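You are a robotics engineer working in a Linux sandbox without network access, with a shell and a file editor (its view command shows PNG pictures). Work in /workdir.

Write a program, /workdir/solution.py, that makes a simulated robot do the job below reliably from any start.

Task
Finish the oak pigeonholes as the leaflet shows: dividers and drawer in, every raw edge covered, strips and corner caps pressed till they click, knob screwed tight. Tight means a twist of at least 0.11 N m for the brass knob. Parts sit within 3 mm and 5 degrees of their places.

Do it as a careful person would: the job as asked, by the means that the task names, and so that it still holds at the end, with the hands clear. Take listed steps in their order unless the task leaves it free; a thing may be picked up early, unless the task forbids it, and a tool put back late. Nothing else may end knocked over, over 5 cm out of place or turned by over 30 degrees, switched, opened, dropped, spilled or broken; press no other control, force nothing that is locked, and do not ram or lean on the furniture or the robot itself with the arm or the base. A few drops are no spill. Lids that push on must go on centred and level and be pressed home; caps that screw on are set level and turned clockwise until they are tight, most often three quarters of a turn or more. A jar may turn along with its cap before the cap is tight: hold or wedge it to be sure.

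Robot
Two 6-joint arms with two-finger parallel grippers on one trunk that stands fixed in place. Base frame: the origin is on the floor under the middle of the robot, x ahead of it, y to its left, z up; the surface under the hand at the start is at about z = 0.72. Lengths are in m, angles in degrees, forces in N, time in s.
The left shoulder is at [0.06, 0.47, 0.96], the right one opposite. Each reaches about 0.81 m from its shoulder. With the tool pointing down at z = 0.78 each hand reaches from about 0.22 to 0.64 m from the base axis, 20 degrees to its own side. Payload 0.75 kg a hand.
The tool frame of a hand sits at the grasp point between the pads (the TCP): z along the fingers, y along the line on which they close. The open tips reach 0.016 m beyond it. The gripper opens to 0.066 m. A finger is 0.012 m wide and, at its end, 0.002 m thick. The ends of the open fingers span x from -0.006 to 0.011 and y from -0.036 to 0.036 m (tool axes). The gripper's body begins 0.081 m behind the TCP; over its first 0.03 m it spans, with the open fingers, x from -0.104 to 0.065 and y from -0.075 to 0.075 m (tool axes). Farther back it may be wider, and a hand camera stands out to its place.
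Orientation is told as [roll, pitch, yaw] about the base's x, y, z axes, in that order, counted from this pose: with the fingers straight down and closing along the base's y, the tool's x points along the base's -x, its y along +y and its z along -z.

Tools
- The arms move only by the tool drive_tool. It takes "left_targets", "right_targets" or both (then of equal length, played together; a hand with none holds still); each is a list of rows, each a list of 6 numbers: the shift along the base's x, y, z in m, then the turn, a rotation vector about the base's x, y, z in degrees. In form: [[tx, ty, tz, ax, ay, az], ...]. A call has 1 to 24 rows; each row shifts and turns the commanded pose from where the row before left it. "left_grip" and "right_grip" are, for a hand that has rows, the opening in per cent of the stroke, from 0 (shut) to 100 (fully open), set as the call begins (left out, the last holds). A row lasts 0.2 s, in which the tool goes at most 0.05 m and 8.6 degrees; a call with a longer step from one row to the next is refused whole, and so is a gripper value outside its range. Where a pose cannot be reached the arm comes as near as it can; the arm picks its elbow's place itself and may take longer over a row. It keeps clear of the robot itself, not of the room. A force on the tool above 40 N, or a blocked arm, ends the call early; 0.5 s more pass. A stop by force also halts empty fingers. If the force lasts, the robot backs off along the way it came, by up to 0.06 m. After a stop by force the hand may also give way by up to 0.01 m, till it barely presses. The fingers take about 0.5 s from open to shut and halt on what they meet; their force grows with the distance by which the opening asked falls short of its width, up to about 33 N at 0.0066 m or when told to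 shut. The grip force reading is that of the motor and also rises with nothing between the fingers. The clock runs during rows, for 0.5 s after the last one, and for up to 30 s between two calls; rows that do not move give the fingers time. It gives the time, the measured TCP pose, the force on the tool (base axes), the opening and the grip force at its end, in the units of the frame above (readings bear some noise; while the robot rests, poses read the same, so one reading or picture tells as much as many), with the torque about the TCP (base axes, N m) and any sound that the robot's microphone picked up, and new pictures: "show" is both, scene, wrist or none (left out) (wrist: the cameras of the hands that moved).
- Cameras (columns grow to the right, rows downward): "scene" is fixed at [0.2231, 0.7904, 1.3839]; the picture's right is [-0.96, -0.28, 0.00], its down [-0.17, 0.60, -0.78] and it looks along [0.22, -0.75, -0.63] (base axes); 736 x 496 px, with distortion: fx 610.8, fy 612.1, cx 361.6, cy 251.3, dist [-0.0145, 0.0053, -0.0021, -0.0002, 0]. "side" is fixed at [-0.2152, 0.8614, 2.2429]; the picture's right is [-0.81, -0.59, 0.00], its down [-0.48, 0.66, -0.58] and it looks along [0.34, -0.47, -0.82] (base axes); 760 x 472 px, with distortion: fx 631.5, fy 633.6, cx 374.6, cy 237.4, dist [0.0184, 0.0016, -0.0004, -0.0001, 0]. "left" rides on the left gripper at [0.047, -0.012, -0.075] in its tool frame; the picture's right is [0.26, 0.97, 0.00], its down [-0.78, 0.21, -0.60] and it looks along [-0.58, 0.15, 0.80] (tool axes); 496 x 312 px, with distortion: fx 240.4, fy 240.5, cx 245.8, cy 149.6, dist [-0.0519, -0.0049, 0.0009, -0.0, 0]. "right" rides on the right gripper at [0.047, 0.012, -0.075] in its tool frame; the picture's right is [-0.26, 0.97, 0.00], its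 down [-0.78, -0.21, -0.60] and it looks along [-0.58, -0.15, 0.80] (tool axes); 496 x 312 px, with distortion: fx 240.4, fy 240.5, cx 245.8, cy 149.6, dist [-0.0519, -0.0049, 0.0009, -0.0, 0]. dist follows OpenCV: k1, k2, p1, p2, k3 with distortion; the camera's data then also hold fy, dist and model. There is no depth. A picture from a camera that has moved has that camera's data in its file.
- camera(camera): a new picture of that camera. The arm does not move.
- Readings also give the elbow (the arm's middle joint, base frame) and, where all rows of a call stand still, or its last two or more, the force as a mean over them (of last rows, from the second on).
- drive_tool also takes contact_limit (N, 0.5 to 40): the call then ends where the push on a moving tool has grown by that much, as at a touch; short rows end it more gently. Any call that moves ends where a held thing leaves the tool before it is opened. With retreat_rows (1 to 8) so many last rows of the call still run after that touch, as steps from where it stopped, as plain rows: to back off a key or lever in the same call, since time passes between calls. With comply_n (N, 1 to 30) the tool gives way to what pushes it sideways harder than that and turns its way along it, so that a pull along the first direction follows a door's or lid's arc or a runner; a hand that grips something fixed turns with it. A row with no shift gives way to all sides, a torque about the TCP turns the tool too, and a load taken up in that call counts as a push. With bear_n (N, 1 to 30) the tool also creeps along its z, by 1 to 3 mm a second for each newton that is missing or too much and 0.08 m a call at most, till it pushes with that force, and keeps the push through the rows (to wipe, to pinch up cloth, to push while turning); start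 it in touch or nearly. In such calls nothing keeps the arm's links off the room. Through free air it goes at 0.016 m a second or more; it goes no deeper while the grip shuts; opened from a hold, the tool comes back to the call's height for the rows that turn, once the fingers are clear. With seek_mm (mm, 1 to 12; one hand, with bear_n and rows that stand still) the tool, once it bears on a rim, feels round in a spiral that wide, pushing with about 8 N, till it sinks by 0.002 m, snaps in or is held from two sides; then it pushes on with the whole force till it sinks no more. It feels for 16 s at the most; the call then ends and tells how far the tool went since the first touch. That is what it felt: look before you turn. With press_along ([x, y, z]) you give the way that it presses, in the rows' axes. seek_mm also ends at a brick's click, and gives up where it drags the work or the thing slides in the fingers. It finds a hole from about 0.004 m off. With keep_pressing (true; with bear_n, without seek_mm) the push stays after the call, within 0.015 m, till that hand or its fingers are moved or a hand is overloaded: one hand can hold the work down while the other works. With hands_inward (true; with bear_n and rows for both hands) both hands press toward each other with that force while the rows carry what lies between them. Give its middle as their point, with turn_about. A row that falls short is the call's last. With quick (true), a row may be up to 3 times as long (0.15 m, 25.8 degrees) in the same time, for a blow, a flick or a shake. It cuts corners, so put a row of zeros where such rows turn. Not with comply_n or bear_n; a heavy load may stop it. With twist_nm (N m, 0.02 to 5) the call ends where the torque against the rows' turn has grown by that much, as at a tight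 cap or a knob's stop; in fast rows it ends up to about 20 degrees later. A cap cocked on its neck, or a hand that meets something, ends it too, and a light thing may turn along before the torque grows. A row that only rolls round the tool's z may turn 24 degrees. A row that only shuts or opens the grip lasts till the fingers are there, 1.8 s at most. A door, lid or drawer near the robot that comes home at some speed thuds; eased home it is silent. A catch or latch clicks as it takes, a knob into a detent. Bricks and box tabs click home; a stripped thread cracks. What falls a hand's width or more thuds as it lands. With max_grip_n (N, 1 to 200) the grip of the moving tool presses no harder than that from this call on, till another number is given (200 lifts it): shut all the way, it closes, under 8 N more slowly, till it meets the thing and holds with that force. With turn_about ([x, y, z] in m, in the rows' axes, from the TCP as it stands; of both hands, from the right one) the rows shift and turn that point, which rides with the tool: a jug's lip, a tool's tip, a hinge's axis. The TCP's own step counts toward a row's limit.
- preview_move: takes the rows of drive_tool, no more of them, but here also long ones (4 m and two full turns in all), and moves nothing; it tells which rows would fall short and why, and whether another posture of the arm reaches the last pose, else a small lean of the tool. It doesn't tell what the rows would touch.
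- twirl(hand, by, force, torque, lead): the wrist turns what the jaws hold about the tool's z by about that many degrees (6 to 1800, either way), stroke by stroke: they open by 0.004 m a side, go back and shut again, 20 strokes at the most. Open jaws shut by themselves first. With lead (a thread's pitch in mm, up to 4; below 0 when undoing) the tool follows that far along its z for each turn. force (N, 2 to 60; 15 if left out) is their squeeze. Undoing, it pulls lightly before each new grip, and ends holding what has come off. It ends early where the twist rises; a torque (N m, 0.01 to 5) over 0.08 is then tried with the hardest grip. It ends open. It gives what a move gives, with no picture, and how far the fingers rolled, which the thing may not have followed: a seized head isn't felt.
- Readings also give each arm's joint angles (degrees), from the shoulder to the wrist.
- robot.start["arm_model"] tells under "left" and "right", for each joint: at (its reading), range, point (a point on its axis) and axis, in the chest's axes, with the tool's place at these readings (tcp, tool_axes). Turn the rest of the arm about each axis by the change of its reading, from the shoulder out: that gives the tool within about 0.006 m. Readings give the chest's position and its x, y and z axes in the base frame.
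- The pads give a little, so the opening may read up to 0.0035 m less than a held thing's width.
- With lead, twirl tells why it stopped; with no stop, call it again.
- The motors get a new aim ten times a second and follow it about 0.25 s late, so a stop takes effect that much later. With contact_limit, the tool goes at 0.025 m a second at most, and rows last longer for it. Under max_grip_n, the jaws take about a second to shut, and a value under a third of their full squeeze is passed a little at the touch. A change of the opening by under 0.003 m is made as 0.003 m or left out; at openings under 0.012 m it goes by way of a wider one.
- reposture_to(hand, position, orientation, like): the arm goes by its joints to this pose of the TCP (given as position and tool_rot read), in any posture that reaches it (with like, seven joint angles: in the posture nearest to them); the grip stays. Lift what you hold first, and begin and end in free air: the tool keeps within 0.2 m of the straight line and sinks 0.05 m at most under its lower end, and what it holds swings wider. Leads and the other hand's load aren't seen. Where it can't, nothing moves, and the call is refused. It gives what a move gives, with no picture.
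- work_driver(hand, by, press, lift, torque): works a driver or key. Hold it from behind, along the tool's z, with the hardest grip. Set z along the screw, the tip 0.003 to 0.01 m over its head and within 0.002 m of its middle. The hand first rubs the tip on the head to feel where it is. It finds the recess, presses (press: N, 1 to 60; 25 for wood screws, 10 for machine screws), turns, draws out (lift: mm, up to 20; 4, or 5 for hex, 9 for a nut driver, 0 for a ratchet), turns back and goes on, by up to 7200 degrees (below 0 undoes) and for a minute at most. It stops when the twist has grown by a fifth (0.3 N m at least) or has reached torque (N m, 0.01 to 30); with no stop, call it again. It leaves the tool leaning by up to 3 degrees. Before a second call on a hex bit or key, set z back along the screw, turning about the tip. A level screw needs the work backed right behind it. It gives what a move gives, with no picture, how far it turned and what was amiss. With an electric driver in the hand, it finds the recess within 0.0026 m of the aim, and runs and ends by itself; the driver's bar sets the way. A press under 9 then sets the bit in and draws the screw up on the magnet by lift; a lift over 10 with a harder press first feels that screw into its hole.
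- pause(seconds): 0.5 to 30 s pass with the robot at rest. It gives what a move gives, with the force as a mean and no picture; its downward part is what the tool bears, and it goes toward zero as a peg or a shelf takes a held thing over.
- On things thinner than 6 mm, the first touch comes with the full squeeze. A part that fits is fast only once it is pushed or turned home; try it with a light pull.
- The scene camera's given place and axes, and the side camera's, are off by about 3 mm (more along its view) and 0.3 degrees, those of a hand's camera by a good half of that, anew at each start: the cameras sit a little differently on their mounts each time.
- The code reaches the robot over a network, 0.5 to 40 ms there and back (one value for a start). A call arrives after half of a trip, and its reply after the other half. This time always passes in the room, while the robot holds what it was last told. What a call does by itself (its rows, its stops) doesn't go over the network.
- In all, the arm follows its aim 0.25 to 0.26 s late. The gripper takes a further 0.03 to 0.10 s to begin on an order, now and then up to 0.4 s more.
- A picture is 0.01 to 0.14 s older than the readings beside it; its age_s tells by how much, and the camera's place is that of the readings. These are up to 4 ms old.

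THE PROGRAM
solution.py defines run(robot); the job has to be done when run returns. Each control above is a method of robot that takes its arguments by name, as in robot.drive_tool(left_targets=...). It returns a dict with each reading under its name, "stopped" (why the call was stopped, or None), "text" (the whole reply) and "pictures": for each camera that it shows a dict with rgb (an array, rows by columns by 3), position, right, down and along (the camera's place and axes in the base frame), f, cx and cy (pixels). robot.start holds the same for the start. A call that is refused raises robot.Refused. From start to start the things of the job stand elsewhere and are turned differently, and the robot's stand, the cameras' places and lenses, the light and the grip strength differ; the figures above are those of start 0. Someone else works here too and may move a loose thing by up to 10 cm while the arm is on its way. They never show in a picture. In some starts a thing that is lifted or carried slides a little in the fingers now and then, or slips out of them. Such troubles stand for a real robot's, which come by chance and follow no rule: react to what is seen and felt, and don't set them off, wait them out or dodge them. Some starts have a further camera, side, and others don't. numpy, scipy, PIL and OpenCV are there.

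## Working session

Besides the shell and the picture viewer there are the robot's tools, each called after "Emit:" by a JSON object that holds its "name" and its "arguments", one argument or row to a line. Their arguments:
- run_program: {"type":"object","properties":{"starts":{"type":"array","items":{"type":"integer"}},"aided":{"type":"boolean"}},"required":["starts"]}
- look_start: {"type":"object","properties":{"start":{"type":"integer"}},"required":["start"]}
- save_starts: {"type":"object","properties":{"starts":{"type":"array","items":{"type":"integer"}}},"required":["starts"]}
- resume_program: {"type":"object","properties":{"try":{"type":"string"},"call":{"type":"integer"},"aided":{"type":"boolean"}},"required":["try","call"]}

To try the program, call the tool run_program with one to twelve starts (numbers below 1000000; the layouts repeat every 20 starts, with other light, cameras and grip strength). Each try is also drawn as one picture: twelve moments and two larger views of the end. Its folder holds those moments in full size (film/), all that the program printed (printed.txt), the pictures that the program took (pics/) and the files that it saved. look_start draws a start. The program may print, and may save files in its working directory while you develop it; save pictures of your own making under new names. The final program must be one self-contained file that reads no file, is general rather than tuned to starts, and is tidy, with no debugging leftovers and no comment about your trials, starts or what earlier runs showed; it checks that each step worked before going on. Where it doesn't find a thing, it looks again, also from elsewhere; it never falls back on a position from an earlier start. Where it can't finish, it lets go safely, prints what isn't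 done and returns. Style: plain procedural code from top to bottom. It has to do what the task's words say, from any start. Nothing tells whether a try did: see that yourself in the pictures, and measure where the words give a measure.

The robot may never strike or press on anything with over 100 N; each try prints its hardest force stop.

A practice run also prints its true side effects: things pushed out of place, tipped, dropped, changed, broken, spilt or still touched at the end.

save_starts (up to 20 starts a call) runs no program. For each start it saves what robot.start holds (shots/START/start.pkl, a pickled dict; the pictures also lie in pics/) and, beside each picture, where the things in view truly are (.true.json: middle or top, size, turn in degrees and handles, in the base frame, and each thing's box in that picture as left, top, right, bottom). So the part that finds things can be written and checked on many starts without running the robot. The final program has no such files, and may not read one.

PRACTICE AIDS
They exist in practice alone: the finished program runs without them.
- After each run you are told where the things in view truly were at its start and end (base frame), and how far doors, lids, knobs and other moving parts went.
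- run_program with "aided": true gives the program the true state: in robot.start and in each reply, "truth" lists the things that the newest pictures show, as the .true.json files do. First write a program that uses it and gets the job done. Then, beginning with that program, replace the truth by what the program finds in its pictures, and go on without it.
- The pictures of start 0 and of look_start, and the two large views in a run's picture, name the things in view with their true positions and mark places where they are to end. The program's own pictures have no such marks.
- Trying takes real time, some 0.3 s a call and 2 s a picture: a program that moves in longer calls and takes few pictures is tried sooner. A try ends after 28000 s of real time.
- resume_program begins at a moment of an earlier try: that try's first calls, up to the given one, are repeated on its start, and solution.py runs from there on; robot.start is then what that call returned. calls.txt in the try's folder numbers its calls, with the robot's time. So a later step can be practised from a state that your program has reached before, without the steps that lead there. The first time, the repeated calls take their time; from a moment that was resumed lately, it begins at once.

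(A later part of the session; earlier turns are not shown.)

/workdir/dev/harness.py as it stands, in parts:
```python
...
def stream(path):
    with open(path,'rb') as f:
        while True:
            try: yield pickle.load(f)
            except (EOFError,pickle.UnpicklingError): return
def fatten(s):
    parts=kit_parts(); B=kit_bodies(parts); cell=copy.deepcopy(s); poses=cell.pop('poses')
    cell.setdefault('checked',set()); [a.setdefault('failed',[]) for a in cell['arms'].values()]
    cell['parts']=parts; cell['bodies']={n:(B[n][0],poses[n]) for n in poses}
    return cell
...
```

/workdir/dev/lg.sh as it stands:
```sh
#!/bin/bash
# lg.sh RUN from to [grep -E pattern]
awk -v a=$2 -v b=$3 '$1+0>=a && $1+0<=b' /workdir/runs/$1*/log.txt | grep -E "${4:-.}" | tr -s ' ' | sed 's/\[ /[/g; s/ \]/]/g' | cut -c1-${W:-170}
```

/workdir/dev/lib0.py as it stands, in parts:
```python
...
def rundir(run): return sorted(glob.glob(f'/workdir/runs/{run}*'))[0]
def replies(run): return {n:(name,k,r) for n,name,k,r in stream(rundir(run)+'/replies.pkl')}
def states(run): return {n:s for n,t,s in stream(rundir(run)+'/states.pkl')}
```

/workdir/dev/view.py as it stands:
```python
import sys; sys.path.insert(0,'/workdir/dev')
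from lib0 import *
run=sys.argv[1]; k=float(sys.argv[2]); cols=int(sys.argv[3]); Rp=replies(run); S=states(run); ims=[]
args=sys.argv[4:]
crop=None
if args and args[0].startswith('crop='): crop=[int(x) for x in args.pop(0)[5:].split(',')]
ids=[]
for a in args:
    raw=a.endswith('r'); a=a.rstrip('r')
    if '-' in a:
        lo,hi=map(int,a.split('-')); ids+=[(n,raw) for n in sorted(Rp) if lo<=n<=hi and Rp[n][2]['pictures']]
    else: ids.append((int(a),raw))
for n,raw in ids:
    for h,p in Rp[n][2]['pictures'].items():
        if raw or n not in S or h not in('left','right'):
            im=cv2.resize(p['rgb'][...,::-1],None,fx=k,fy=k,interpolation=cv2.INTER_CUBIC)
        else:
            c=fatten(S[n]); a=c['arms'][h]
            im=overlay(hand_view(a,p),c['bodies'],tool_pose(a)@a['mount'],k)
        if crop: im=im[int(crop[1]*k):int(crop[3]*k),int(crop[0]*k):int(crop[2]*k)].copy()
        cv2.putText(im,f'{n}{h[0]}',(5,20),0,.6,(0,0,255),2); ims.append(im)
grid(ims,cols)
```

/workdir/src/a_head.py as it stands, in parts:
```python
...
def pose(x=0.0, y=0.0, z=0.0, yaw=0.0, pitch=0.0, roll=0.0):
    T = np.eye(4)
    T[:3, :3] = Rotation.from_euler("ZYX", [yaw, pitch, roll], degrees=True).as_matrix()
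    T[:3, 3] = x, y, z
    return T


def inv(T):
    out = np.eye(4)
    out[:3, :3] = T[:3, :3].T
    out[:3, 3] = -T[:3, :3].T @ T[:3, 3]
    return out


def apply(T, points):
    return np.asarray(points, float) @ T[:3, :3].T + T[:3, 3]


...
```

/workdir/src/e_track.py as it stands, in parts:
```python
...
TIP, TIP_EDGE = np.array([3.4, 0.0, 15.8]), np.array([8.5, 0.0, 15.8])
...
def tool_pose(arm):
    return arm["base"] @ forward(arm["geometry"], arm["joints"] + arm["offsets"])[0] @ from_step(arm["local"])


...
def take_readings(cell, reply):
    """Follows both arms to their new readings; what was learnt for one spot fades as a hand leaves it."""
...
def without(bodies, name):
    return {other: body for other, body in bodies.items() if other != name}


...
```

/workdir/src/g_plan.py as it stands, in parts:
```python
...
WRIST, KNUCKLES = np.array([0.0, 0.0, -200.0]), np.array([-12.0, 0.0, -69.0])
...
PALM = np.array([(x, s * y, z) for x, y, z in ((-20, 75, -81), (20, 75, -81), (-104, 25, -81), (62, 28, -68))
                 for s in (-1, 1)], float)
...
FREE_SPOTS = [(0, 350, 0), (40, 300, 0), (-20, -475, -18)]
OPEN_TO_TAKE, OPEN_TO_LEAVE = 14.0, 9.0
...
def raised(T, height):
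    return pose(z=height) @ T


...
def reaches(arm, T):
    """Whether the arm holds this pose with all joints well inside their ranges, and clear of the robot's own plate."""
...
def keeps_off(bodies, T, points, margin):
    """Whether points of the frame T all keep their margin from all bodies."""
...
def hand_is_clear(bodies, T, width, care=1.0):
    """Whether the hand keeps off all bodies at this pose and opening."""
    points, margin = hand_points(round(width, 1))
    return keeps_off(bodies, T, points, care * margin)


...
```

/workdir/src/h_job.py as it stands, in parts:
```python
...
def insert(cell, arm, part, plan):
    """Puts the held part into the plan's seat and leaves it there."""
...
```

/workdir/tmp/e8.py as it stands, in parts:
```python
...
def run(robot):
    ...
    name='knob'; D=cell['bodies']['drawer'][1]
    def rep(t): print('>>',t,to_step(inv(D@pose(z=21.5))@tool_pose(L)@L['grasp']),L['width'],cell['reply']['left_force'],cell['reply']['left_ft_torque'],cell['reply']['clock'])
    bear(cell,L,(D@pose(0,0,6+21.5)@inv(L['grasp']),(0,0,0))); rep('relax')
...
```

```bash
cd /workdir; for s in 66 67 68 71 73 74 75 76 77; do echo "=== $s"; W=200 dev/lg.sh 040_start$s 0 9999 'PLAN DRAG|dragged'; done | cut -c1-120; cat dev/lib0.py; cat src/d_kin.py
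```

```text
=== 66
97 PLAN DRAG far strip right (array([-35., 0., 0.]), array([13., -266., -34., -2., -8., -30.]))
104 dragged [1.26 -3.56 -2.57 -0.34 0.35 -0.2] [4.2, 1.0, 1.4]
=== 67
45 PLAN DRAG left wall strip right (array([-35., -0., -0.]), array([47., -257., -33., -2., -8., -30.]))
52 dragged [1.22 -0.98 0.26 -0.15 -0.27 -0.12] [5.0, -0.3, 3.2]
78 PLAN DRAG left wall strip right (array([-35., -0., 0.]), array([57., -257., -33., -2., -8., -30.]))
85 dragged [1.84 -1.48 0.2 0.09 0.05 -0.36] [5.5, 2.2, 3.2]
=== 68
44 PLAN DRAG left upright strip right (array([35., -1., -0.]), array([49., -296., -34., -2., -8., -30.]))
51 dragged [-5.72 4.67 -0.76 -0.2 0.79 0.31] [-9.1, -0.5, 14.3]
=== 71
72 PLAN DRAG right divider strip right (array([35., 1., 0.]), array([-139., -254., -29., -2., -8., -30.]))
80 dragged [-5.2 0.42 -11.83 -0.59 1.11 -0.02] [-7.9, -1.2, 3.6]
98 PLAN DRAG right divider strip right (array([35., 4., 0.]), array([-141., -254., -29., -2., -8., -30.]))
106 dragged [-7.14 -1.6 -11.98 -0.93 1.71 -0.17] [-11.6, -3.0, 6.3]
=== 73
38 PLAN DRAG knob left (array([-34., 10., 0.]), array([75., 176., -43., 11., -41., 29.]))
46 dragged [-6.52 6.41 -10.6 1.27 1.75 -0.25] [2.9, -2.8, -3.3]
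64 PLAN DRAG knob left (array([-3., 35., 0.]), array([71., 182., -43., 22., -38., 57.]))
72 dragged [-6.41 5.32 -9.86 1.87 1.61 -0.07] [2.7, -2.1, -2.9]
123 PLAN DRAG right wall strip right (array([-35., 0., 0.]), array([47., -374., -33., 0., -8., 0.]))
130 dragged [2.46 -0.4 0.71 0.46 -0.64 -0.06] [4.8, 0.5, 4.6]
154 PLAN DRAG right wall strip right (array([-35., 0., 0.]), array([56., -375., -33., 0., -8., 0.]))
161 dragged [1.94 0.82 0.29 0.41 -0.22 0.31] [4.5, -0.6, 3.3]
185 PLAN DRAG right wall strip right (array([-35., -0., 0.]), array([68., -375., -33., 0., -8., 0.]))
192 dragged [1.25 1.35 0.3 -0.01 -0.24 0.2] [4.9, -0.5, 1.9]
=== 74
43 PLAN DRAG right upright strip right (array([35., -0., -0.]), array([50., -332., -33., -2., -8., -30.]))
=== 75
38 PLAN DRAG left divider strip right (array([-35., 2., 0.]), array([-94., -296., -31., 0., -8., 0.]))
46 dragged [-4.22 -3.06 -7.55 -0.48 1.14 -0.25] [5.1, 1.7, -1.9]
64 PLAN DRAG left divider strip right (array([-35., 2., 0.]), array([-86., -293., -31., -2., -8., -30.]))
72 dragged [-0.84 -3.47 -6.81 -0.22 0.8 -0.07] [6.1, 0.8, -1.5]
90 PLAN DRAG left divider strip right (array([-55., 3., 0.]), array([-80., -297., -31., 0., -8., 0.]))
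98 dragged [-3.56 -2.4 -8.64 -0.26 0.95 -0.07] [5.5, 1.0, -2.7]
=== 76
39 PLAN DRAG middle divider strip right (array([35., -0., -0.]), array([-129., -337., -29., 4., -7., 60.]))
47 dragged [-6.59 -0.49 -11.68 -0.17 1.64 -0.27] [-9.4, -1.8, 3.5]
65 PLAN DRAG middle divider strip right (array([-35., 0., 0.]), array([-85., -336., -29., 0., -8., 0.]))
73 dragged [-3.31 -2.89 -1.21 -0.24 0.29 -0.28] [3.2, -0.2, 4.3]
91 PLAN DRAG middle divider strip right (array([-55., 1., 0.]), array([-78., -336., -29., 0., -8., 0.]))
99 dragged [-4.88 -0.66 -5.95 -0.38 1.06 0.1] [5.3, 0.9, -3.1]
=== 77
146 PLAN DRAG near right cap left (array([2., 35., 0.]), array([65., 382., -34., 22., -38., 57.]))
154 dragged [-5.33 1. -5.87 0.74 0.94 -0.87] [-2.6, -0.8, 1.3]
174 PLAN DRAG near right cap left (array([-2., 35., 0.]), array([64., 388., -36., 22., -38., 57.]))
182 dragged [-2.57 1.29 -4.83 0.85 0.74 -0.49] [-3.9, -0.7, 3.0]
202 PLAN DRAG near right cap left (array([-33., -11., 0.]), array([60., 373., -33., 4., -7., 60.]))
210 dragged [-2.62 0.53 -4.29 0.46 0.7 -0.] [4.3, -0.5, -2.0]
232 PLAN DRAG near right cap left (array([15., 32., 0.]), array([76., 374., -34., 13., -23., 59.]))
240 dragged [-3.23 0.38 -4.77 0.3 0.95 -0.65] [-3.1, -1.6, 2.3]
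262 PLAN DRAG near right cap left (array([12., 33., 0.]), array([75., 373., -34., 13., -23., 59.]))
270 dragged [-3.99 -0.43 -4.19 0.22 0.76 -0.69] [-3.6, -0.8, 2.0]
336 PLAN DRAG right divider strip right (array([35., -1., 0.]), array([-132., -255., -29., -2., -8., -30.]))
344 dragged [-8.25 -1.21 -12.26 -0.6 1.63 -0.15] [-10.5, -0.7, 3.2]
import glob
_cnt={'rec':None,'play':None}
def COUNT(length):
    if _cnt['play'] is not None: return next(_cnt['play'])
    c=int(length/1.5)+1
    if _cnt['rec'] is not None: _cnt['rec'].append(c)
    return c
for _f in sorted(glob.glob('/workdir/src/*.py')): exec(compile(open(_f).read(),_f,'exec'))
np.set_printoptions(precision=2,suppress=True,linewidth=170)
KIT0=pose(453,-15,738)
def overlay(view,bodies,camera,k=1.5,wanted=None,label=None,spacing=3,mask=False):
    e=outline(view,bodies,camera,wanted or list(bodies),spacing)
    rgb=view['rgb'].astype(np.uint8)[...,::-1].copy()
    if mask: rgb[view['robot']>0,0]=120
    im=cv2.resize(rgb,None,fx=k,fy=k,interpolation=cv2.INTER_CUBIC)
    if len(e['id']):
        off,sc,hid=edge_candidates(view,e,4,2)
        ok=((np.abs(off)<1)&(sc>.3)).any(1)
        for p,o,h in zip(e['pixel'],ok,hid):
            q=np.round((p+.5)*k-.5).astype(int)
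            if not h: im[q[1]:q[1]+(2 if k>1.2 else 1),q[0]:q[0]+(2 if k>1.2 else 1)]=(0,255,0) if o else (255,0,255)
    if label: cv2.putText(im,label,(5,20),0,.6,(0,0,255),2)
    return im
def grid(ims,cols,name='/workdir/tmp/m.png'):
    ims=list(ims); H=max(i.shape[0] for i in ims); W=max(i.shape[1] for i in ims)
    ims=[np.pad(i,((0,H-i.shape[0]),(0,W-i.shape[1]),(0,0))) for i in ims]
    while len(ims)%cols: ims.append(ims[0]*0)
    cv2.imwrite(name,np.vstack([np.hstack(ims[j:j+cols]) for j in range(0,len(ims),cols)]))
exec(open('/workdir/dev/harness.py').read())
def rundir(run): return sorted(glob.glob(f'/workdir/runs/{run}*'))[0]
def replies(run): return {n:(name,k,r) for n,name,k,r in stream(rundir(run)+'/replies.pkl')}
def states(run): return {n:s for n,t,s in stream(rundir(run)+'/states.pkl')}

# ---------------------------------------------------------------- the arms' joints

JOINTS = [0, 1, 3, 4, 5, 6]
SOFTNESS = np.array([1.0, 0.28, 0.27, 1.8, 1.05, 5.3])
SAG = np.array([0.0, 0.15, 0.12, 0.35, 0.35, 0.35])
FRICTION = np.array([0.28, 0.0, 0.38, 0.11, 0.12, 0.25])
LOAD_FRICTION = np.array([0.0, 0.62, 0.0, 0.0, 0.0, 0.0])
DOWN = np.diag([-1.0, 1.0, -1.0, 1.0])


def arm_geometry(start, hand):
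    model = start["arm_model"][hand]
    chest = np.array(start["chest position"])
    tool = np.eye(4)
    tool[:3, :3] = Rotation.from_matrix(np.array(model["tool_axes"]).T).as_matrix()
    tool[:3, 3] = (model["tcp"] + chest) * 1000
    axes = np.array(model["axis"])[JOINTS]
    return {"at": np.array(model["at"])[JOINTS], "range": np.array(model["range"])[JOINTS], "tool": tool,
            "points": (np.array(model["point"])[JOINTS] + chest) * 1000,
            "axes": axes / np.linalg.norm(axes, axis=1, keepdims=True)}


def forward(geometry, joints):
    """The tool's pose, its motion (mm, degrees; base axes) per degree of each joint, and the joints' places."""
    turns = Rotation.from_rotvec(geometry["axes"] * np.radians(joints - geometry["at"])[:, None]).as_matrix()
    T, axes, points = np.eye(4), [], []
    for turn, axis, point in zip(turns, geometry["axes"], geometry["points"]):
        axes.append(T[:3, :3] @ axis)
        points.append(apply(T, point))
        link = np.eye(4)
        link[:3, :3], link[:3, 3] = turn, point - turn @ point
        T = T @ link
    T, axes, points = T @ geometry["tool"], np.array(axes), np.array(points)
    return T, np.r_[np.radians(np.cross(axes, T[:3, 3] - points)).T, axes.T], points


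def gap(target, T):
    """The shift and turn, in the parent's axes, from the pose T to the target."""
    turn = Rotation.from_matrix(target[:3, :3] @ T[:3, :3].T).as_rotvec()
    return np.r_[target[:3, 3] - T[:3, 3], np.degrees(turn)]


def inverse(geometry, target, joints):
    """Joint angles for a pose, and by how much they miss it."""
    joints = np.array(joints, float)
    for _ in range(60):
        T, J, _ = forward(geometry, joints)
        miss = gap(target, T)
        if np.abs(miss).max() < 1e-3:
            break
        step = np.linalg.solve(J.T @ J + 1e-4 * np.eye(6), J.T @ miss)
        joints += step / max(1.0, np.abs(step).max() / 12)
        joints[2] = max(joints[2], 14.0)
    return joints, np.abs(miss).max()


def read_tool(reply, hand):
    return pose(*np.array(reply[hand + "_position"]) * 1000, *reply[hand + "_tool_rot"][::-1]) @ DOWN


def droop(geometry, joints):
    """By how many degrees the arm's own weight holds each joint behind its aim."""
    T, J, points = forward(geometry, joints)
    torque = np.zeros(6)
    for carriers, mass, centre in ((2, 0.8, (points[1] + points[2]) / 2), (4, 0.7, (points[2] + points[4]) / 2),
                                   (6, 1.0, apply(T, (-20, 10, -120)))):
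        lever = np.cross(centre - points[:carriers], (0, 0, 9.81e-3 * mass))
        torque[:carriers] += np.sum(lever * J[3:, :carriers].T, 1)
    return SAG * torque


def aim_for(geometry, joints, slack, load=0.0):
    """The command under which the joints come to these angles, moving in the directions of the slack."""
    sag = droop(geometry, joints)
    return forward(geometry, joints + sag + (FRICTION + LOAD_FRICTION * np.abs(sag)) * slack + load)[0]
```

```bash
cd /workdir; W=200 dev/lg.sh 040_start74 43 51; W=200 dev/lg.sh 040_start73 64 84; W=200 dev/lg.sh 040_start69 38 44;  W=200 dev/lg.sh 040_start73 296 348 | head -70
```

```text
43 hand right [0.56 0.61 -0.47 0.17 -0.02 -0.02] 273 402 
43 fits -0.508:-90 -0.476:72 -0.458:-45 -0.403:-171 -0.396:14 -0.349:-118 -0.324:102 -0.286:135
43 fits -0.608:-86 -0.607:-87 -0.572:75 -0.547:-45 -0.498:-162 -0.480:15 -0.393:104
43 fits -0.608:-86 -0.608:-86 -0.571:76
43 fallen right upright strip [-55.7 -330.26 8.33] [-0.1 0.08 -86.37] 0.5 8
43 == CHECK found right upright strip clock 100.9 real 283 cpu 47
43 PLAN DRAG right upright strip right (array([35., -0., -0.]), array([50., -332., -33., -2., -8., -30.]))
44 move right [0.99 -0.02 0.26 -0.22 -0.25 -0.05]
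45 hand right [0.16 0.32 -0.03 0.13 -0.15 -0.05] 286 338 
45 shows right upright strip 0.67
45 see drawer [0. 0. 0. 0. 0. 0.] 0 0
46 move right [-0.43 0.91 -1.04 0.14 -0.01 0.44]
47 hand right [-0.15 0.02 0.05 0.02 0.03 -0.01] 196 275 
48 move right [-0.28 -0.19 -0.57 0.16 0.13 0.07]
50 *** drive_tool ['stopped in row 9 (right hand): the force on the tool passed its limit at 40 N (the readings are from after the stop); the commanded pose is now the measured one']
50 FAILED Traceback (most recent call last):
50 == CHECK failed right upright strip clock 145.0 real 341 cpu 54
64 hand left [-0.57 -0.47 -0.21 -0.09 0.08 0.05] 621 810 
64 fits -0.826:73 -0.825:71 -0.819:72 -0.815:72 -0.814:71 -0.811:72 -0.810:74 -0.805:72
64 fits -0.745:72 -0.745:72 -0.745:71 -0.742:72 -0.742:71 -0.741:72 -0.741:72
64 fits -0.750:72 -0.750:72 -0.749:72
64 fallen knob [-65.6 176.4 14.08] [-84.44 63.58 -44.81] 0.72 5
64 == CHECK found knob clock 176.9 real 394 cpu 70
64 PLAN DRAG knob left (array([-3., 35., 0.]), array([71., 182., -43., 22., -38., 57.]))
66 move left [1.91 1.12 3.95 0.19 0.2 0.13]
67 hand left [0.4 0.08 -0.71 0.09 -0.07 0.02] 53 80 
67 shows knob None
67 see drawer [-0.18 0.55 0.25 0. 0.13 -0.03] 149 153
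68 move left [-1.26 -0.49 0.25 0.31 0.16 -0.29]
69 hand left [-0.38 -0.26 -0.16 -0.02 0.08 -0.02] 64 94 
70 move left [2.52 -1.38 1.89 -0.37 -0.38 0.43]
72 dragged [-6.41 5.32 -9.86 1.87 1.61 -0.07] [2.7, -2.1, -2.9]
74 move left [-0.67 0.13 0.52 0.28 0.11 -0.12]
75 hand left [0.43 0.42 0.18 -0.08 -0.09 -0.01] 751 804 
76 move left [-0.11 2.06 -2.01 0.37 0.35 0.13]
77 hand left [-0. 0.7 0.13 0.08 0.06 -0.03] 629 767 
78 move left [-1.06 -0.88 0.4 0.39 0.14 -0.21]
79 hand left [-0.09 0.22 -0.67 0.01 0.02 -0.03] 707 776 
79 rough knob [-69.6 184.4 10. 0. 0. 0.] 2.6977854 3
80 move left [0.88 -0.61 0.59 -0.15 0.2 -0.03]
81 hand left [0.03 -0.15 0.09 0.05 -0.07 0.07] 347 361 
82 move left [6.58 -3.14 19.65 -1.67 -2.16 -0.28]
83 *** drive_tool ['stopped in row 7 (left hand): the force on the tool passed its limit at 42 N (the readings are from after the stop); the commanded pose is now the measured one']
83 FAILED Traceback (most recent call last):
83 == CHECK failed knob clock 251.8 real 502 cpu 82
38 hand left [0.15 0.23 -0.09 0.03 -0.04 0.04] 307 488 
38 fits -0.757:167 -0.757:174 -0.756:173 -0.652:77 -0.652:80 -0.642:74 -0.637:77 -0.637:81
38 fits -0.725:167 -0.720:173 -0.720:172 -0.625:75 -0.615:76 -0.611:76 -0.610:78
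38 fits -0.721:170 -0.719:172 -0.718:173
38 fallen knob [-101.92 174.99 1.95] [-150.21 0.74 -170.11] 0.73 5
38 == CHECK found knob clock 86.0 real 241 cpu 38
38 PLAN knob ('left', 105, -15, 0, 2) 1.02 ('right', 9, 0, 0, 0, 45) True
40 move left [1.04 -0.36 1.67 -0.13 0.02 0.15]
41 hand left [-0.19 0.06 -0.14 -0.04 0.04 -0.05] 339 353 
41 shows knob 0.68
41 see drawer [3.8 0.96 0.03 0.01 -0.01 -0.83] 9 119
42 move left [-0.69 1.93 -0.69 0.21 0.08 -0.52]
43 hand left [0.62 -0.13 0.13 -0.04 -0.03 0.01] 638 652 
43 search drawer [-51.22 229.79 92. -0. -0.01 5.65] 49 67
43 search drawer [-51.25 229.83 91.99 0.02 -0.15 -174.36] 69 89
43 search drawer [65.56 97.33 92. 0. -0. 90.06] 11 32
43 search drawer [73.94 97.49 92.05 -0. 0. -89.93] 23 46
43 search drawer [87.63 268.18 92. -0. 0. 0.22] 10 57
43 search drawer [87.89 268.17 92.01 -0. 0. -179.89] 13 58
43 search drawer [65.57 107.91 91.99 0. -0. 90.05] 10 32
43 search drawer [74.01 109.14 92.04 0. 0. -89.47] 18 44
43 search drawer [65.5 113. 91.99 -0. 0. 90.35] 18 64
43 search drawer [65.53 113.13 91.98 0. 0. -89.83] 17 88
43 == CHECK found drawer clock 124.3 real 299 cpu 46
43 FAILED Traceback (most recent call last):
43 == CHECK failed knob clock 124.3 real 311 cpu 55
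296 move right [0.64 -2.18 -2.12 -0.15 0.38 -0.67]
297 hand right [-0.06 -0.04 0.43 -0.03 -0.03 -0.04] 551 585 
297 shows near strip 0.81
297 see drawer [0. 0. 0. 0. 0. 0.] 0 0
297 shows knob None
298 move right [1.13 1.09 -0.28 -0.26 -0.16 0.17]
299 hand right [-0.09 -0.01 0.12 -0.06 0.05 -0.12] 319 338 
299 shows near strip 0.77
299 see drawer [0. 0. 0. 0. 0. 0.] 0 0
299 shows knob None
300 move right [-0.38 -0.15 0.92 -0.04 0.01 -0.03]
301 hand right [0.39 0.17 -0.21 0.04 0.03 0.02] 316 355 
302 move right [-0.21 0.88 -0.39 0.01 -0.15 0.08]
303 grip near strip 7.2 of 8.0 [-0.29 6.12 3.12 0.82 -0.65 0.18]
304 move right [-0.01 0.35 0.01 0.06 -0.02 0.13]
305 move right [0.26 0.8 2.36 0.32 -0.07 0.31]
306 hand right [-0. -0.28 0.02 -0.03 -0.1 0.06] 553 626 
306 held [-0.47 0.02 -0.52 -0.21 -0.29 -1.33] 32 68 | far [-0.34 0.58 1.15 0.26 -1.38 -0.62] 27 77 
306 meet 1.59 [-60. 0. 290. -56.1 53.04 108.84]
308 move right [-0.35 -1.41 -2.14 0.03 0.53 -0.01]
309 hand right [-0.2 -0.6 0.1 0.06 0.1 -0.07] 347 386 
309 held [-0. 1.24 -0.03 -1.15 0.03 0.42] 50 66 | far [-0.48 1.24 -0.15 -0.62 -0.27 0.37] 50 67 
310 move left [-1.27 -0.43 0.28 0.08 -0.2 -0.16]
311 hand left [0.19 -0.54 -0.29 -0.05 -0. 0.08] 523 606 
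311 offered [-0.6 -0.44 0.76 0. -0.06 0.53] 52 60
312 move left [0.59 0.57 -1.4 0.15 0.36 -0.06]
313 hand left [0.23 -0.16 -0.35 -0.06 0.02 0.07] 511 587 
313 offered [-0.11 0.01 0.13 0. 0.12 0.02] 36 41
314 move left [0.1 -0.45 -0.03 0.16 -0.18 0.16]
315 hand left [-0.13 -0.04 0.01 -0.07 0.02 0.] 514 568 
316 taken over 15.0 [0.3 -0.56 0.1 0.12 -0.2 0.12]
318 move right [-0.21 -0.89 -0.14 0.23 -0.09 0.01]
320 move right [1.25 0.3 0.7 -0.01 -0.09 -0.03]
321 hand left [0.03 -0.1 -0.1 -0. 0. 0.02] 443 492 
321 held [-0.04 0.04 0.05 0.28 0.05 -0.08] 41 44 | far [-0.6 0.08 0.25 0.2 0.11 -0.08] 42 47 
323 move left [-0.91 -1.85 1.36 0.18 0.31 0.05]
324 hand left [0.07 -0.2 -0.18 -0.01 -0.03 -0.08] 478 518 
324 held [-0.02 0.06 -0. 0.01 0.02 0.03] 33 44 | far [-0.08 0.03 -0.1 -0.03 0.07 0.02] 33 44 
325 move left [1.31 0.36 -0.06 0.22 -0.12 0.04]
326 hand left [0.15 0.09 0.02 -0.04 0.02 0.03] 463 502 
326 held [0.03 0.12 -0.01 -0.35 0.04 0.04] 32 45 | far [-0.01 0.06 -0.22 -0.29 0.13 0.] 32 45 
327 move left [0.44 -0.37 -0.98 -0.08 0.21 0.23]
328 guide [-7. -2.2 -2. 1. 1.] [-8.36 -3.52 -0.85 19.74 2.02 -0.33] [1.3, -1.4, 2.7]
329 guide [-7. 1. -3.8 1. 1.] [-7.56 -13.88 -6.77 19.35 2.54 -0.7] [-1.5, 2.8, 2.1]
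330 guide [-7. 0.5 -5.6 1. 0.] [-6.79 -6.01 -6.35 -0.4 2.39 -0.5] [-5.9, 5.5, 1.6]
331 guide [-7. -1.2 -5.6 1. 0.] [-8.07 -0.1 -6.2 -0.09 2.8 -0.42] [-6.3, 5.7, 0.6]
332 guide [2. 0.3 -5.6 0.8 0.] [3.67 -4.79 -6.43 -0.09 1.96 -0.41] [-3.6, 6.5, 1.6]
333 guide [1.5 0. -5.4 0. 0.] [4.42 -4.92 -6.26 -0.12 0.19 -0.63] [4.2, -8.3, 0.0]
334 guide [1. 2.3 -5.4] [5.58 -10.21 -6.38 -0.32 -0.03 -0.59] [3.8, -5.3, 0.6]
335 guide [1. -2.3 -5.4] [5.31 -7.25 -6.59 -0.21 0.31 -1.04] [-8.2, 6.6, 3.4]
335 rocked near strip 2.99 [5.23 7.3 -1.04] 6.59
336 guide [1. 2.3 -5.4] [3.83 -9.76 -6.46 -0.22 0.27 -0.67] [5.2, -8.0, 0.4]
337 guide [1. -2.3 -5.4] [3.98 -6.93 -6.69 -0.21 0.41 -1.04] [-4.9, 2.6, 6.0]
337 rocked near strip 2.83 [3.88 6.98 -1.04] 6.69
338 guide [1. 2.3 -5.4] [2.88 -9.08 -6.76 -0.23 -0.12 -0.6] [6.5, -6.8, -0.2]
339 guide [1. -2.3 -5.4] [2.99 -6.83 -6.79 -0.22 0.32 -1.06] [-9.5, 8.4, 4.8]
339 rocked near strip 2.25 [2.91 6.89 -1.06] 6.79
340 guide [0. 0. -5.4] [2.66 -7.01 -6.81 0.07 0.09 -0.84] [3.7, -8.2, -0.7]
341 guide [0. 0. -6.] [2.58 -6.8 -6.79 0.17 0.09 -0.83] [0.3, -3.0, 15.5]
342 guide [0. 0. -6.] [2.4 -6.67 -6.65 0.36 0.09 -0.9] [1.9, -5.5, 20.7]
343 guide [0. 0. -6.] [2.3 -6.67 -6.65 0.36 0.09 -0.9] [-0.2, -2.2, 24.7]
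343 pressed near strip 20 [2.28 6.58 -0.9] 6.65
344 guide [0. 0. -6.] [2.39 -6.89 -6.77 0.27 0.09 -0.81] [-1.1, 0.0, 3.3]
346 move left [0.19 1.04 1.97 0.12 -0.32 -0.32]
347 hand left [-0.68 -0.4 -0.09 0.03 -0.08 -0.06] 221 402 
347 == CHECK OK near strip clock 989.6 real 1774 cpu 313
```

```bash
cd /workdir; cat > tmp/m1.py <<'E'
import sys; sys.path.insert(0,'/workdir/dev')
from lib0 import *
R=replies('040_start73'); S=states('040_start73')
c=fatten(S[81]); a=c['arms']['left']
for n in (80,82,83):
    name,k,r=R[n]; take_readings(c,r); T=tool_pose(a)
    print(n,len(k['left_targets']),'tip',apply(T,TIP),'z',T[:3,2],'x',T[:3,0],'wrist',apply(T,WRIST),'elbow',apply(a['base'],np.array(r['left_elbow'])*1000),r['left_force'],a['joints'])
    print('   palm',apply(T,PALM).round())
print(c['bodies']['drawer'][1][:3,3])
E
python3 tmp/m1.py; ls runs/040_start73 runs/040_start73/film; grep -h "rocked" runs/0{21,29,34}*/log.txt | tr -d '[]' | awk '{n=NF; print $(n-4),$(n-2),$n}' | awk '$1<2.8 && $3>3.2 {print int($2*2+100)/2-50}' | sort -n | uniq -c
```

```text
80 15 tip [-99.02 210.46  56.01] z [ 0.09 -0.08 -0.99] x [-0.74  0.66 -0.12] wrist [-115.22  226.23  270.65] elbow [-275.76  371.72  478.83] [-0.2, -0.6, 1.1] [ 41.03  21.54 112.27   3.33  41.02  -1.34]
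   palm [[-140.  147.  155.]
 [ -40.  259.  155.]
 [-170.  174.  150.]
 [ -70.  285.  150.]
 [ -44.  129.  165.]
 [ -11.  166.  165.]
 [-168.  235.  132.]
 [-131.  277.  132.]]
82 18 tip [-43.56 268.04  83.81] z [ 0.07 -0.53 -0.85] x [ 0.44  0.78 -0.45] wrist [-59.73 379.76 267.76] elbow [-255.76  439.73  487.84] [-11.6, 6.6, 29.4] [  15.91   18.31  118.84   52.5    41.73 -137.89]
   palm [[-128.  327.  155.]
 [   7.  275.  198.]
 [-110.  358.  137.]
 [  24.  306.  180.]
 [-120.  245.  207.]
 [ -75.  227.  221.]
 [ -48.  367.  120.]
 [   2.  348.  136.]]
83 7 tip [-43.66 265.8   81.68] z [ 0.07 -0.52 -0.85] x [ 0.45  0.78 -0.44] wrist [-59.66 376.01 266.55] elbow [-254.27  437.63  487.03] [-0.7, 0.9, 2.2] [  16.48   18.63  118.6    51.97   41.25 -137.39]
   palm [[-128.  325.  153.]
 [   6.  272.  196.]
 [-110.  356.  135.]
 [  24.  303.  178.]
 [-121.  242.  204.]
 [ -76.  224.  219.]
 [ -48.  365.  119.]
 [   2.  345.  135.]]
[-10.38 225.71  92.43]
runs/040_start73:
calls.txt
film
film.png
log.txt
pics
printed.txt
replies.pkl
solution.py
states.pkl

runs/040_start73/film:
00_0s.png
01_25s.png
02_56s.png
03_83s.png
04_144s.png
05_206s.png
06_272s.png
07_343s.png
08_456s.png
09_603s.png
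10_794s.png
11_990s.png
      2 -2.5
     17 -2
     34 -1.5
     59 -1
     28 -0.5
      2 0
      1 1.5
      1 7
```

```bash
cd /workdir; cp -r src old/src_ctx12; cat > tmp/m2.py <<'E'
import sys; sys.path.insert(0,'/workdir/dev')
from lib0 import *
import lib0
lib0.NOTE=lambda *a:0
def state(run,call):
    S=list(stream(rundir(run)+'/states.pkl')); s=[s for n,t,s in S if n==call][-1]; return fatten(s),S
if __name__=='__main__':
  for run,call,name in (('040_start66',141,'far strip'),('040_start68',85,'left upright strip'),('040_start69',223,'near strip'),('040_start76',210,'far strip'),('040_start68',131,'near left cap')):
    c,S=state(run,call); part=c['parts'][name]; arm=[a for a in c['arms'].values() if a['held']][0]
    lie=[s for n,t,s in S if n<call and t=='CHECK found '+name][-1]['poses'][name]
    x,y,z=lie[2,:3]
    lie=pose(pitch=np.degrees(np.arctan2(-x, np.hypot(y, z))) * (part["kind"] != "strip"), roll=np.degrees(np.arctan2(y, z)))
    points,others=part['shape']['points'],without(c['bodies'],name)
    print(run,name)
    for (x,y,ground) in FREE_SPOTS:
        o=[]
        for yaw in range(0,360,30):
            T = pose(x, y, ground - apply(lie, points)[:, 2].min(), yaw) @ lie
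            tool, (xx, yy, _) = T @ inv(arm["grasp"]), apply(T, points).T
            o.append(''.join(ch if not ok else '' for ch,ok in zip('xyrRkKh',(xx.min() > -150, yy.max() < 430, reaches(arm, tool), reaches(arm, raised(tool, 100)), keeps_off(others, raised(T, 3), points, 2), keeps_off(others, raised(T, 21), points, 20), hand_is_clear(others, tool, arm["width"] + OPEN_TO_TAKE, 0.5)))) or 'OK')
        print('  ',x,y,o)
E
OMP_NUM_THREADS=1 python3 tmp/m2.py; python3 dev/view.py 040_start75 1.4 3 291 293 295 297 299 301
```

```text
040_start66 far strip
   0 350 ['rRkKh', 'rRkKh', 'yrRkKh', 'yrRkK', 'yrRkK', 'rRkK', 'rRkKh', 'rRkKh', 'yrRkKh', 'yrRkKh', 'yrRkKh', 'rRkKh']
   40 300 ['rRkKh', 'rRkKh', 'rRkKh', 'yrRkKh', 'rRkKh', 'rRkKh', 'rRkKh', 'rRkKh', 'rRkKh', 'yrRkKh', 'rRkKh', 'rRkKh']
   -20 -475 ['x', 'kKh', 'kKh', 'kKh', 'kKh', 'kKh', 'xh', 'kK', 'rRkK', 'kK', 'kK', 'kK']
040_start68 left upright strip
   0 350 ['rRkKh', 'rRkKh', 'yrRkKh', 'yrRkKh', 'yrRkKh', 'rRkKh', 'rRkKh', 'rRkKh', 'yrRkKh', 'yrRkKh', 'yrRkKh', 'rRkKh']
   40 300 ['rRkKh', 'rRkKh', 'rRkKh', 'rRkKh', 'rRkKh', 'rRkKh', 'rRkKh', 'rRkKh', 'rRkKh', 'rRkKh', 'rRkKh', 'rRkKh']
   -20 -475 ['h', 'kKh', 'kKh', 'kKh', 'kKh', 'kKh', 'h', 'kKh', 'kKh', 'kKh', 'kKh', 'kKh']
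040_start69 near strip
   0 350 ['rRkK', 'rRkKh', 'yrRkKh', 'yrRkKh', 'yrRkKh', 'rRkKh', 'rRkKh', 'rRkKh', 'yrRkK', 'yrRkK', 'yrRkK', 'rRkK']
   40 300 ['rRkKh', 'rRkKh', 'rRkKh', 'yrRkKh', 'rRkKh', 'rRkKh', 'rRkKh', 'rRkKh', 'rRkKh', 'yrRkKh', 'rRkKh', 'rRkKh']
   -20 -475 ['xrR', 'kK', 'kK', 'kK', 'kK', 'kK', 'x', 'kKh', 'kKh', 'kKh', 'kKh', 'kKh']
040_start76 far strip
   0 350 ['rRkKh', 'rRkKh', 'yrRkK', 'yrRkK', 'yrRkK', 'rRkKh', 'rRkKh', 'rRkKh', 'yrRkKh', 'yrRkKh', 'yrRkKh', 'rRkKh']
   40 300 ['rRkKh', 'rRkKh', 'rRkKh', 'yrRkKh', 'rRkKh', 'rRkKh', 'rRkKh', 'rRkKh', 'rRkKh', 'yrRkKh', 'rRkKh', 'rRkKh']
   -20 -475 ['x', 'RkKh', 'RkKh', 'RkKh', 'RkKh', 'kKh', 'x', 'kK', 'kK', 'kK', 'kK', 'kK']
040_start68 near left cap
   0 350 ['kKh', 'kKh', 'kKh', 'kKh', 'kKh', 'kKh', 'kKh', 'rRkKh', 'kKh', 'kKh', 'kKh', 'kKh']
   40 300 ['kKh', 'kKh', 'kKh', 'kKh', 'kKh', 'kKh', 'kKh', 'rRkKh', 'Kh', 'Kh', 'Kh', 'kKh']
   -20 -475 ['rR', 'rR', 'rR', 'rR', 'rR', 'rR', 'rR', 'rR', 'rR', 'rR', 'rR', 'rR']
```

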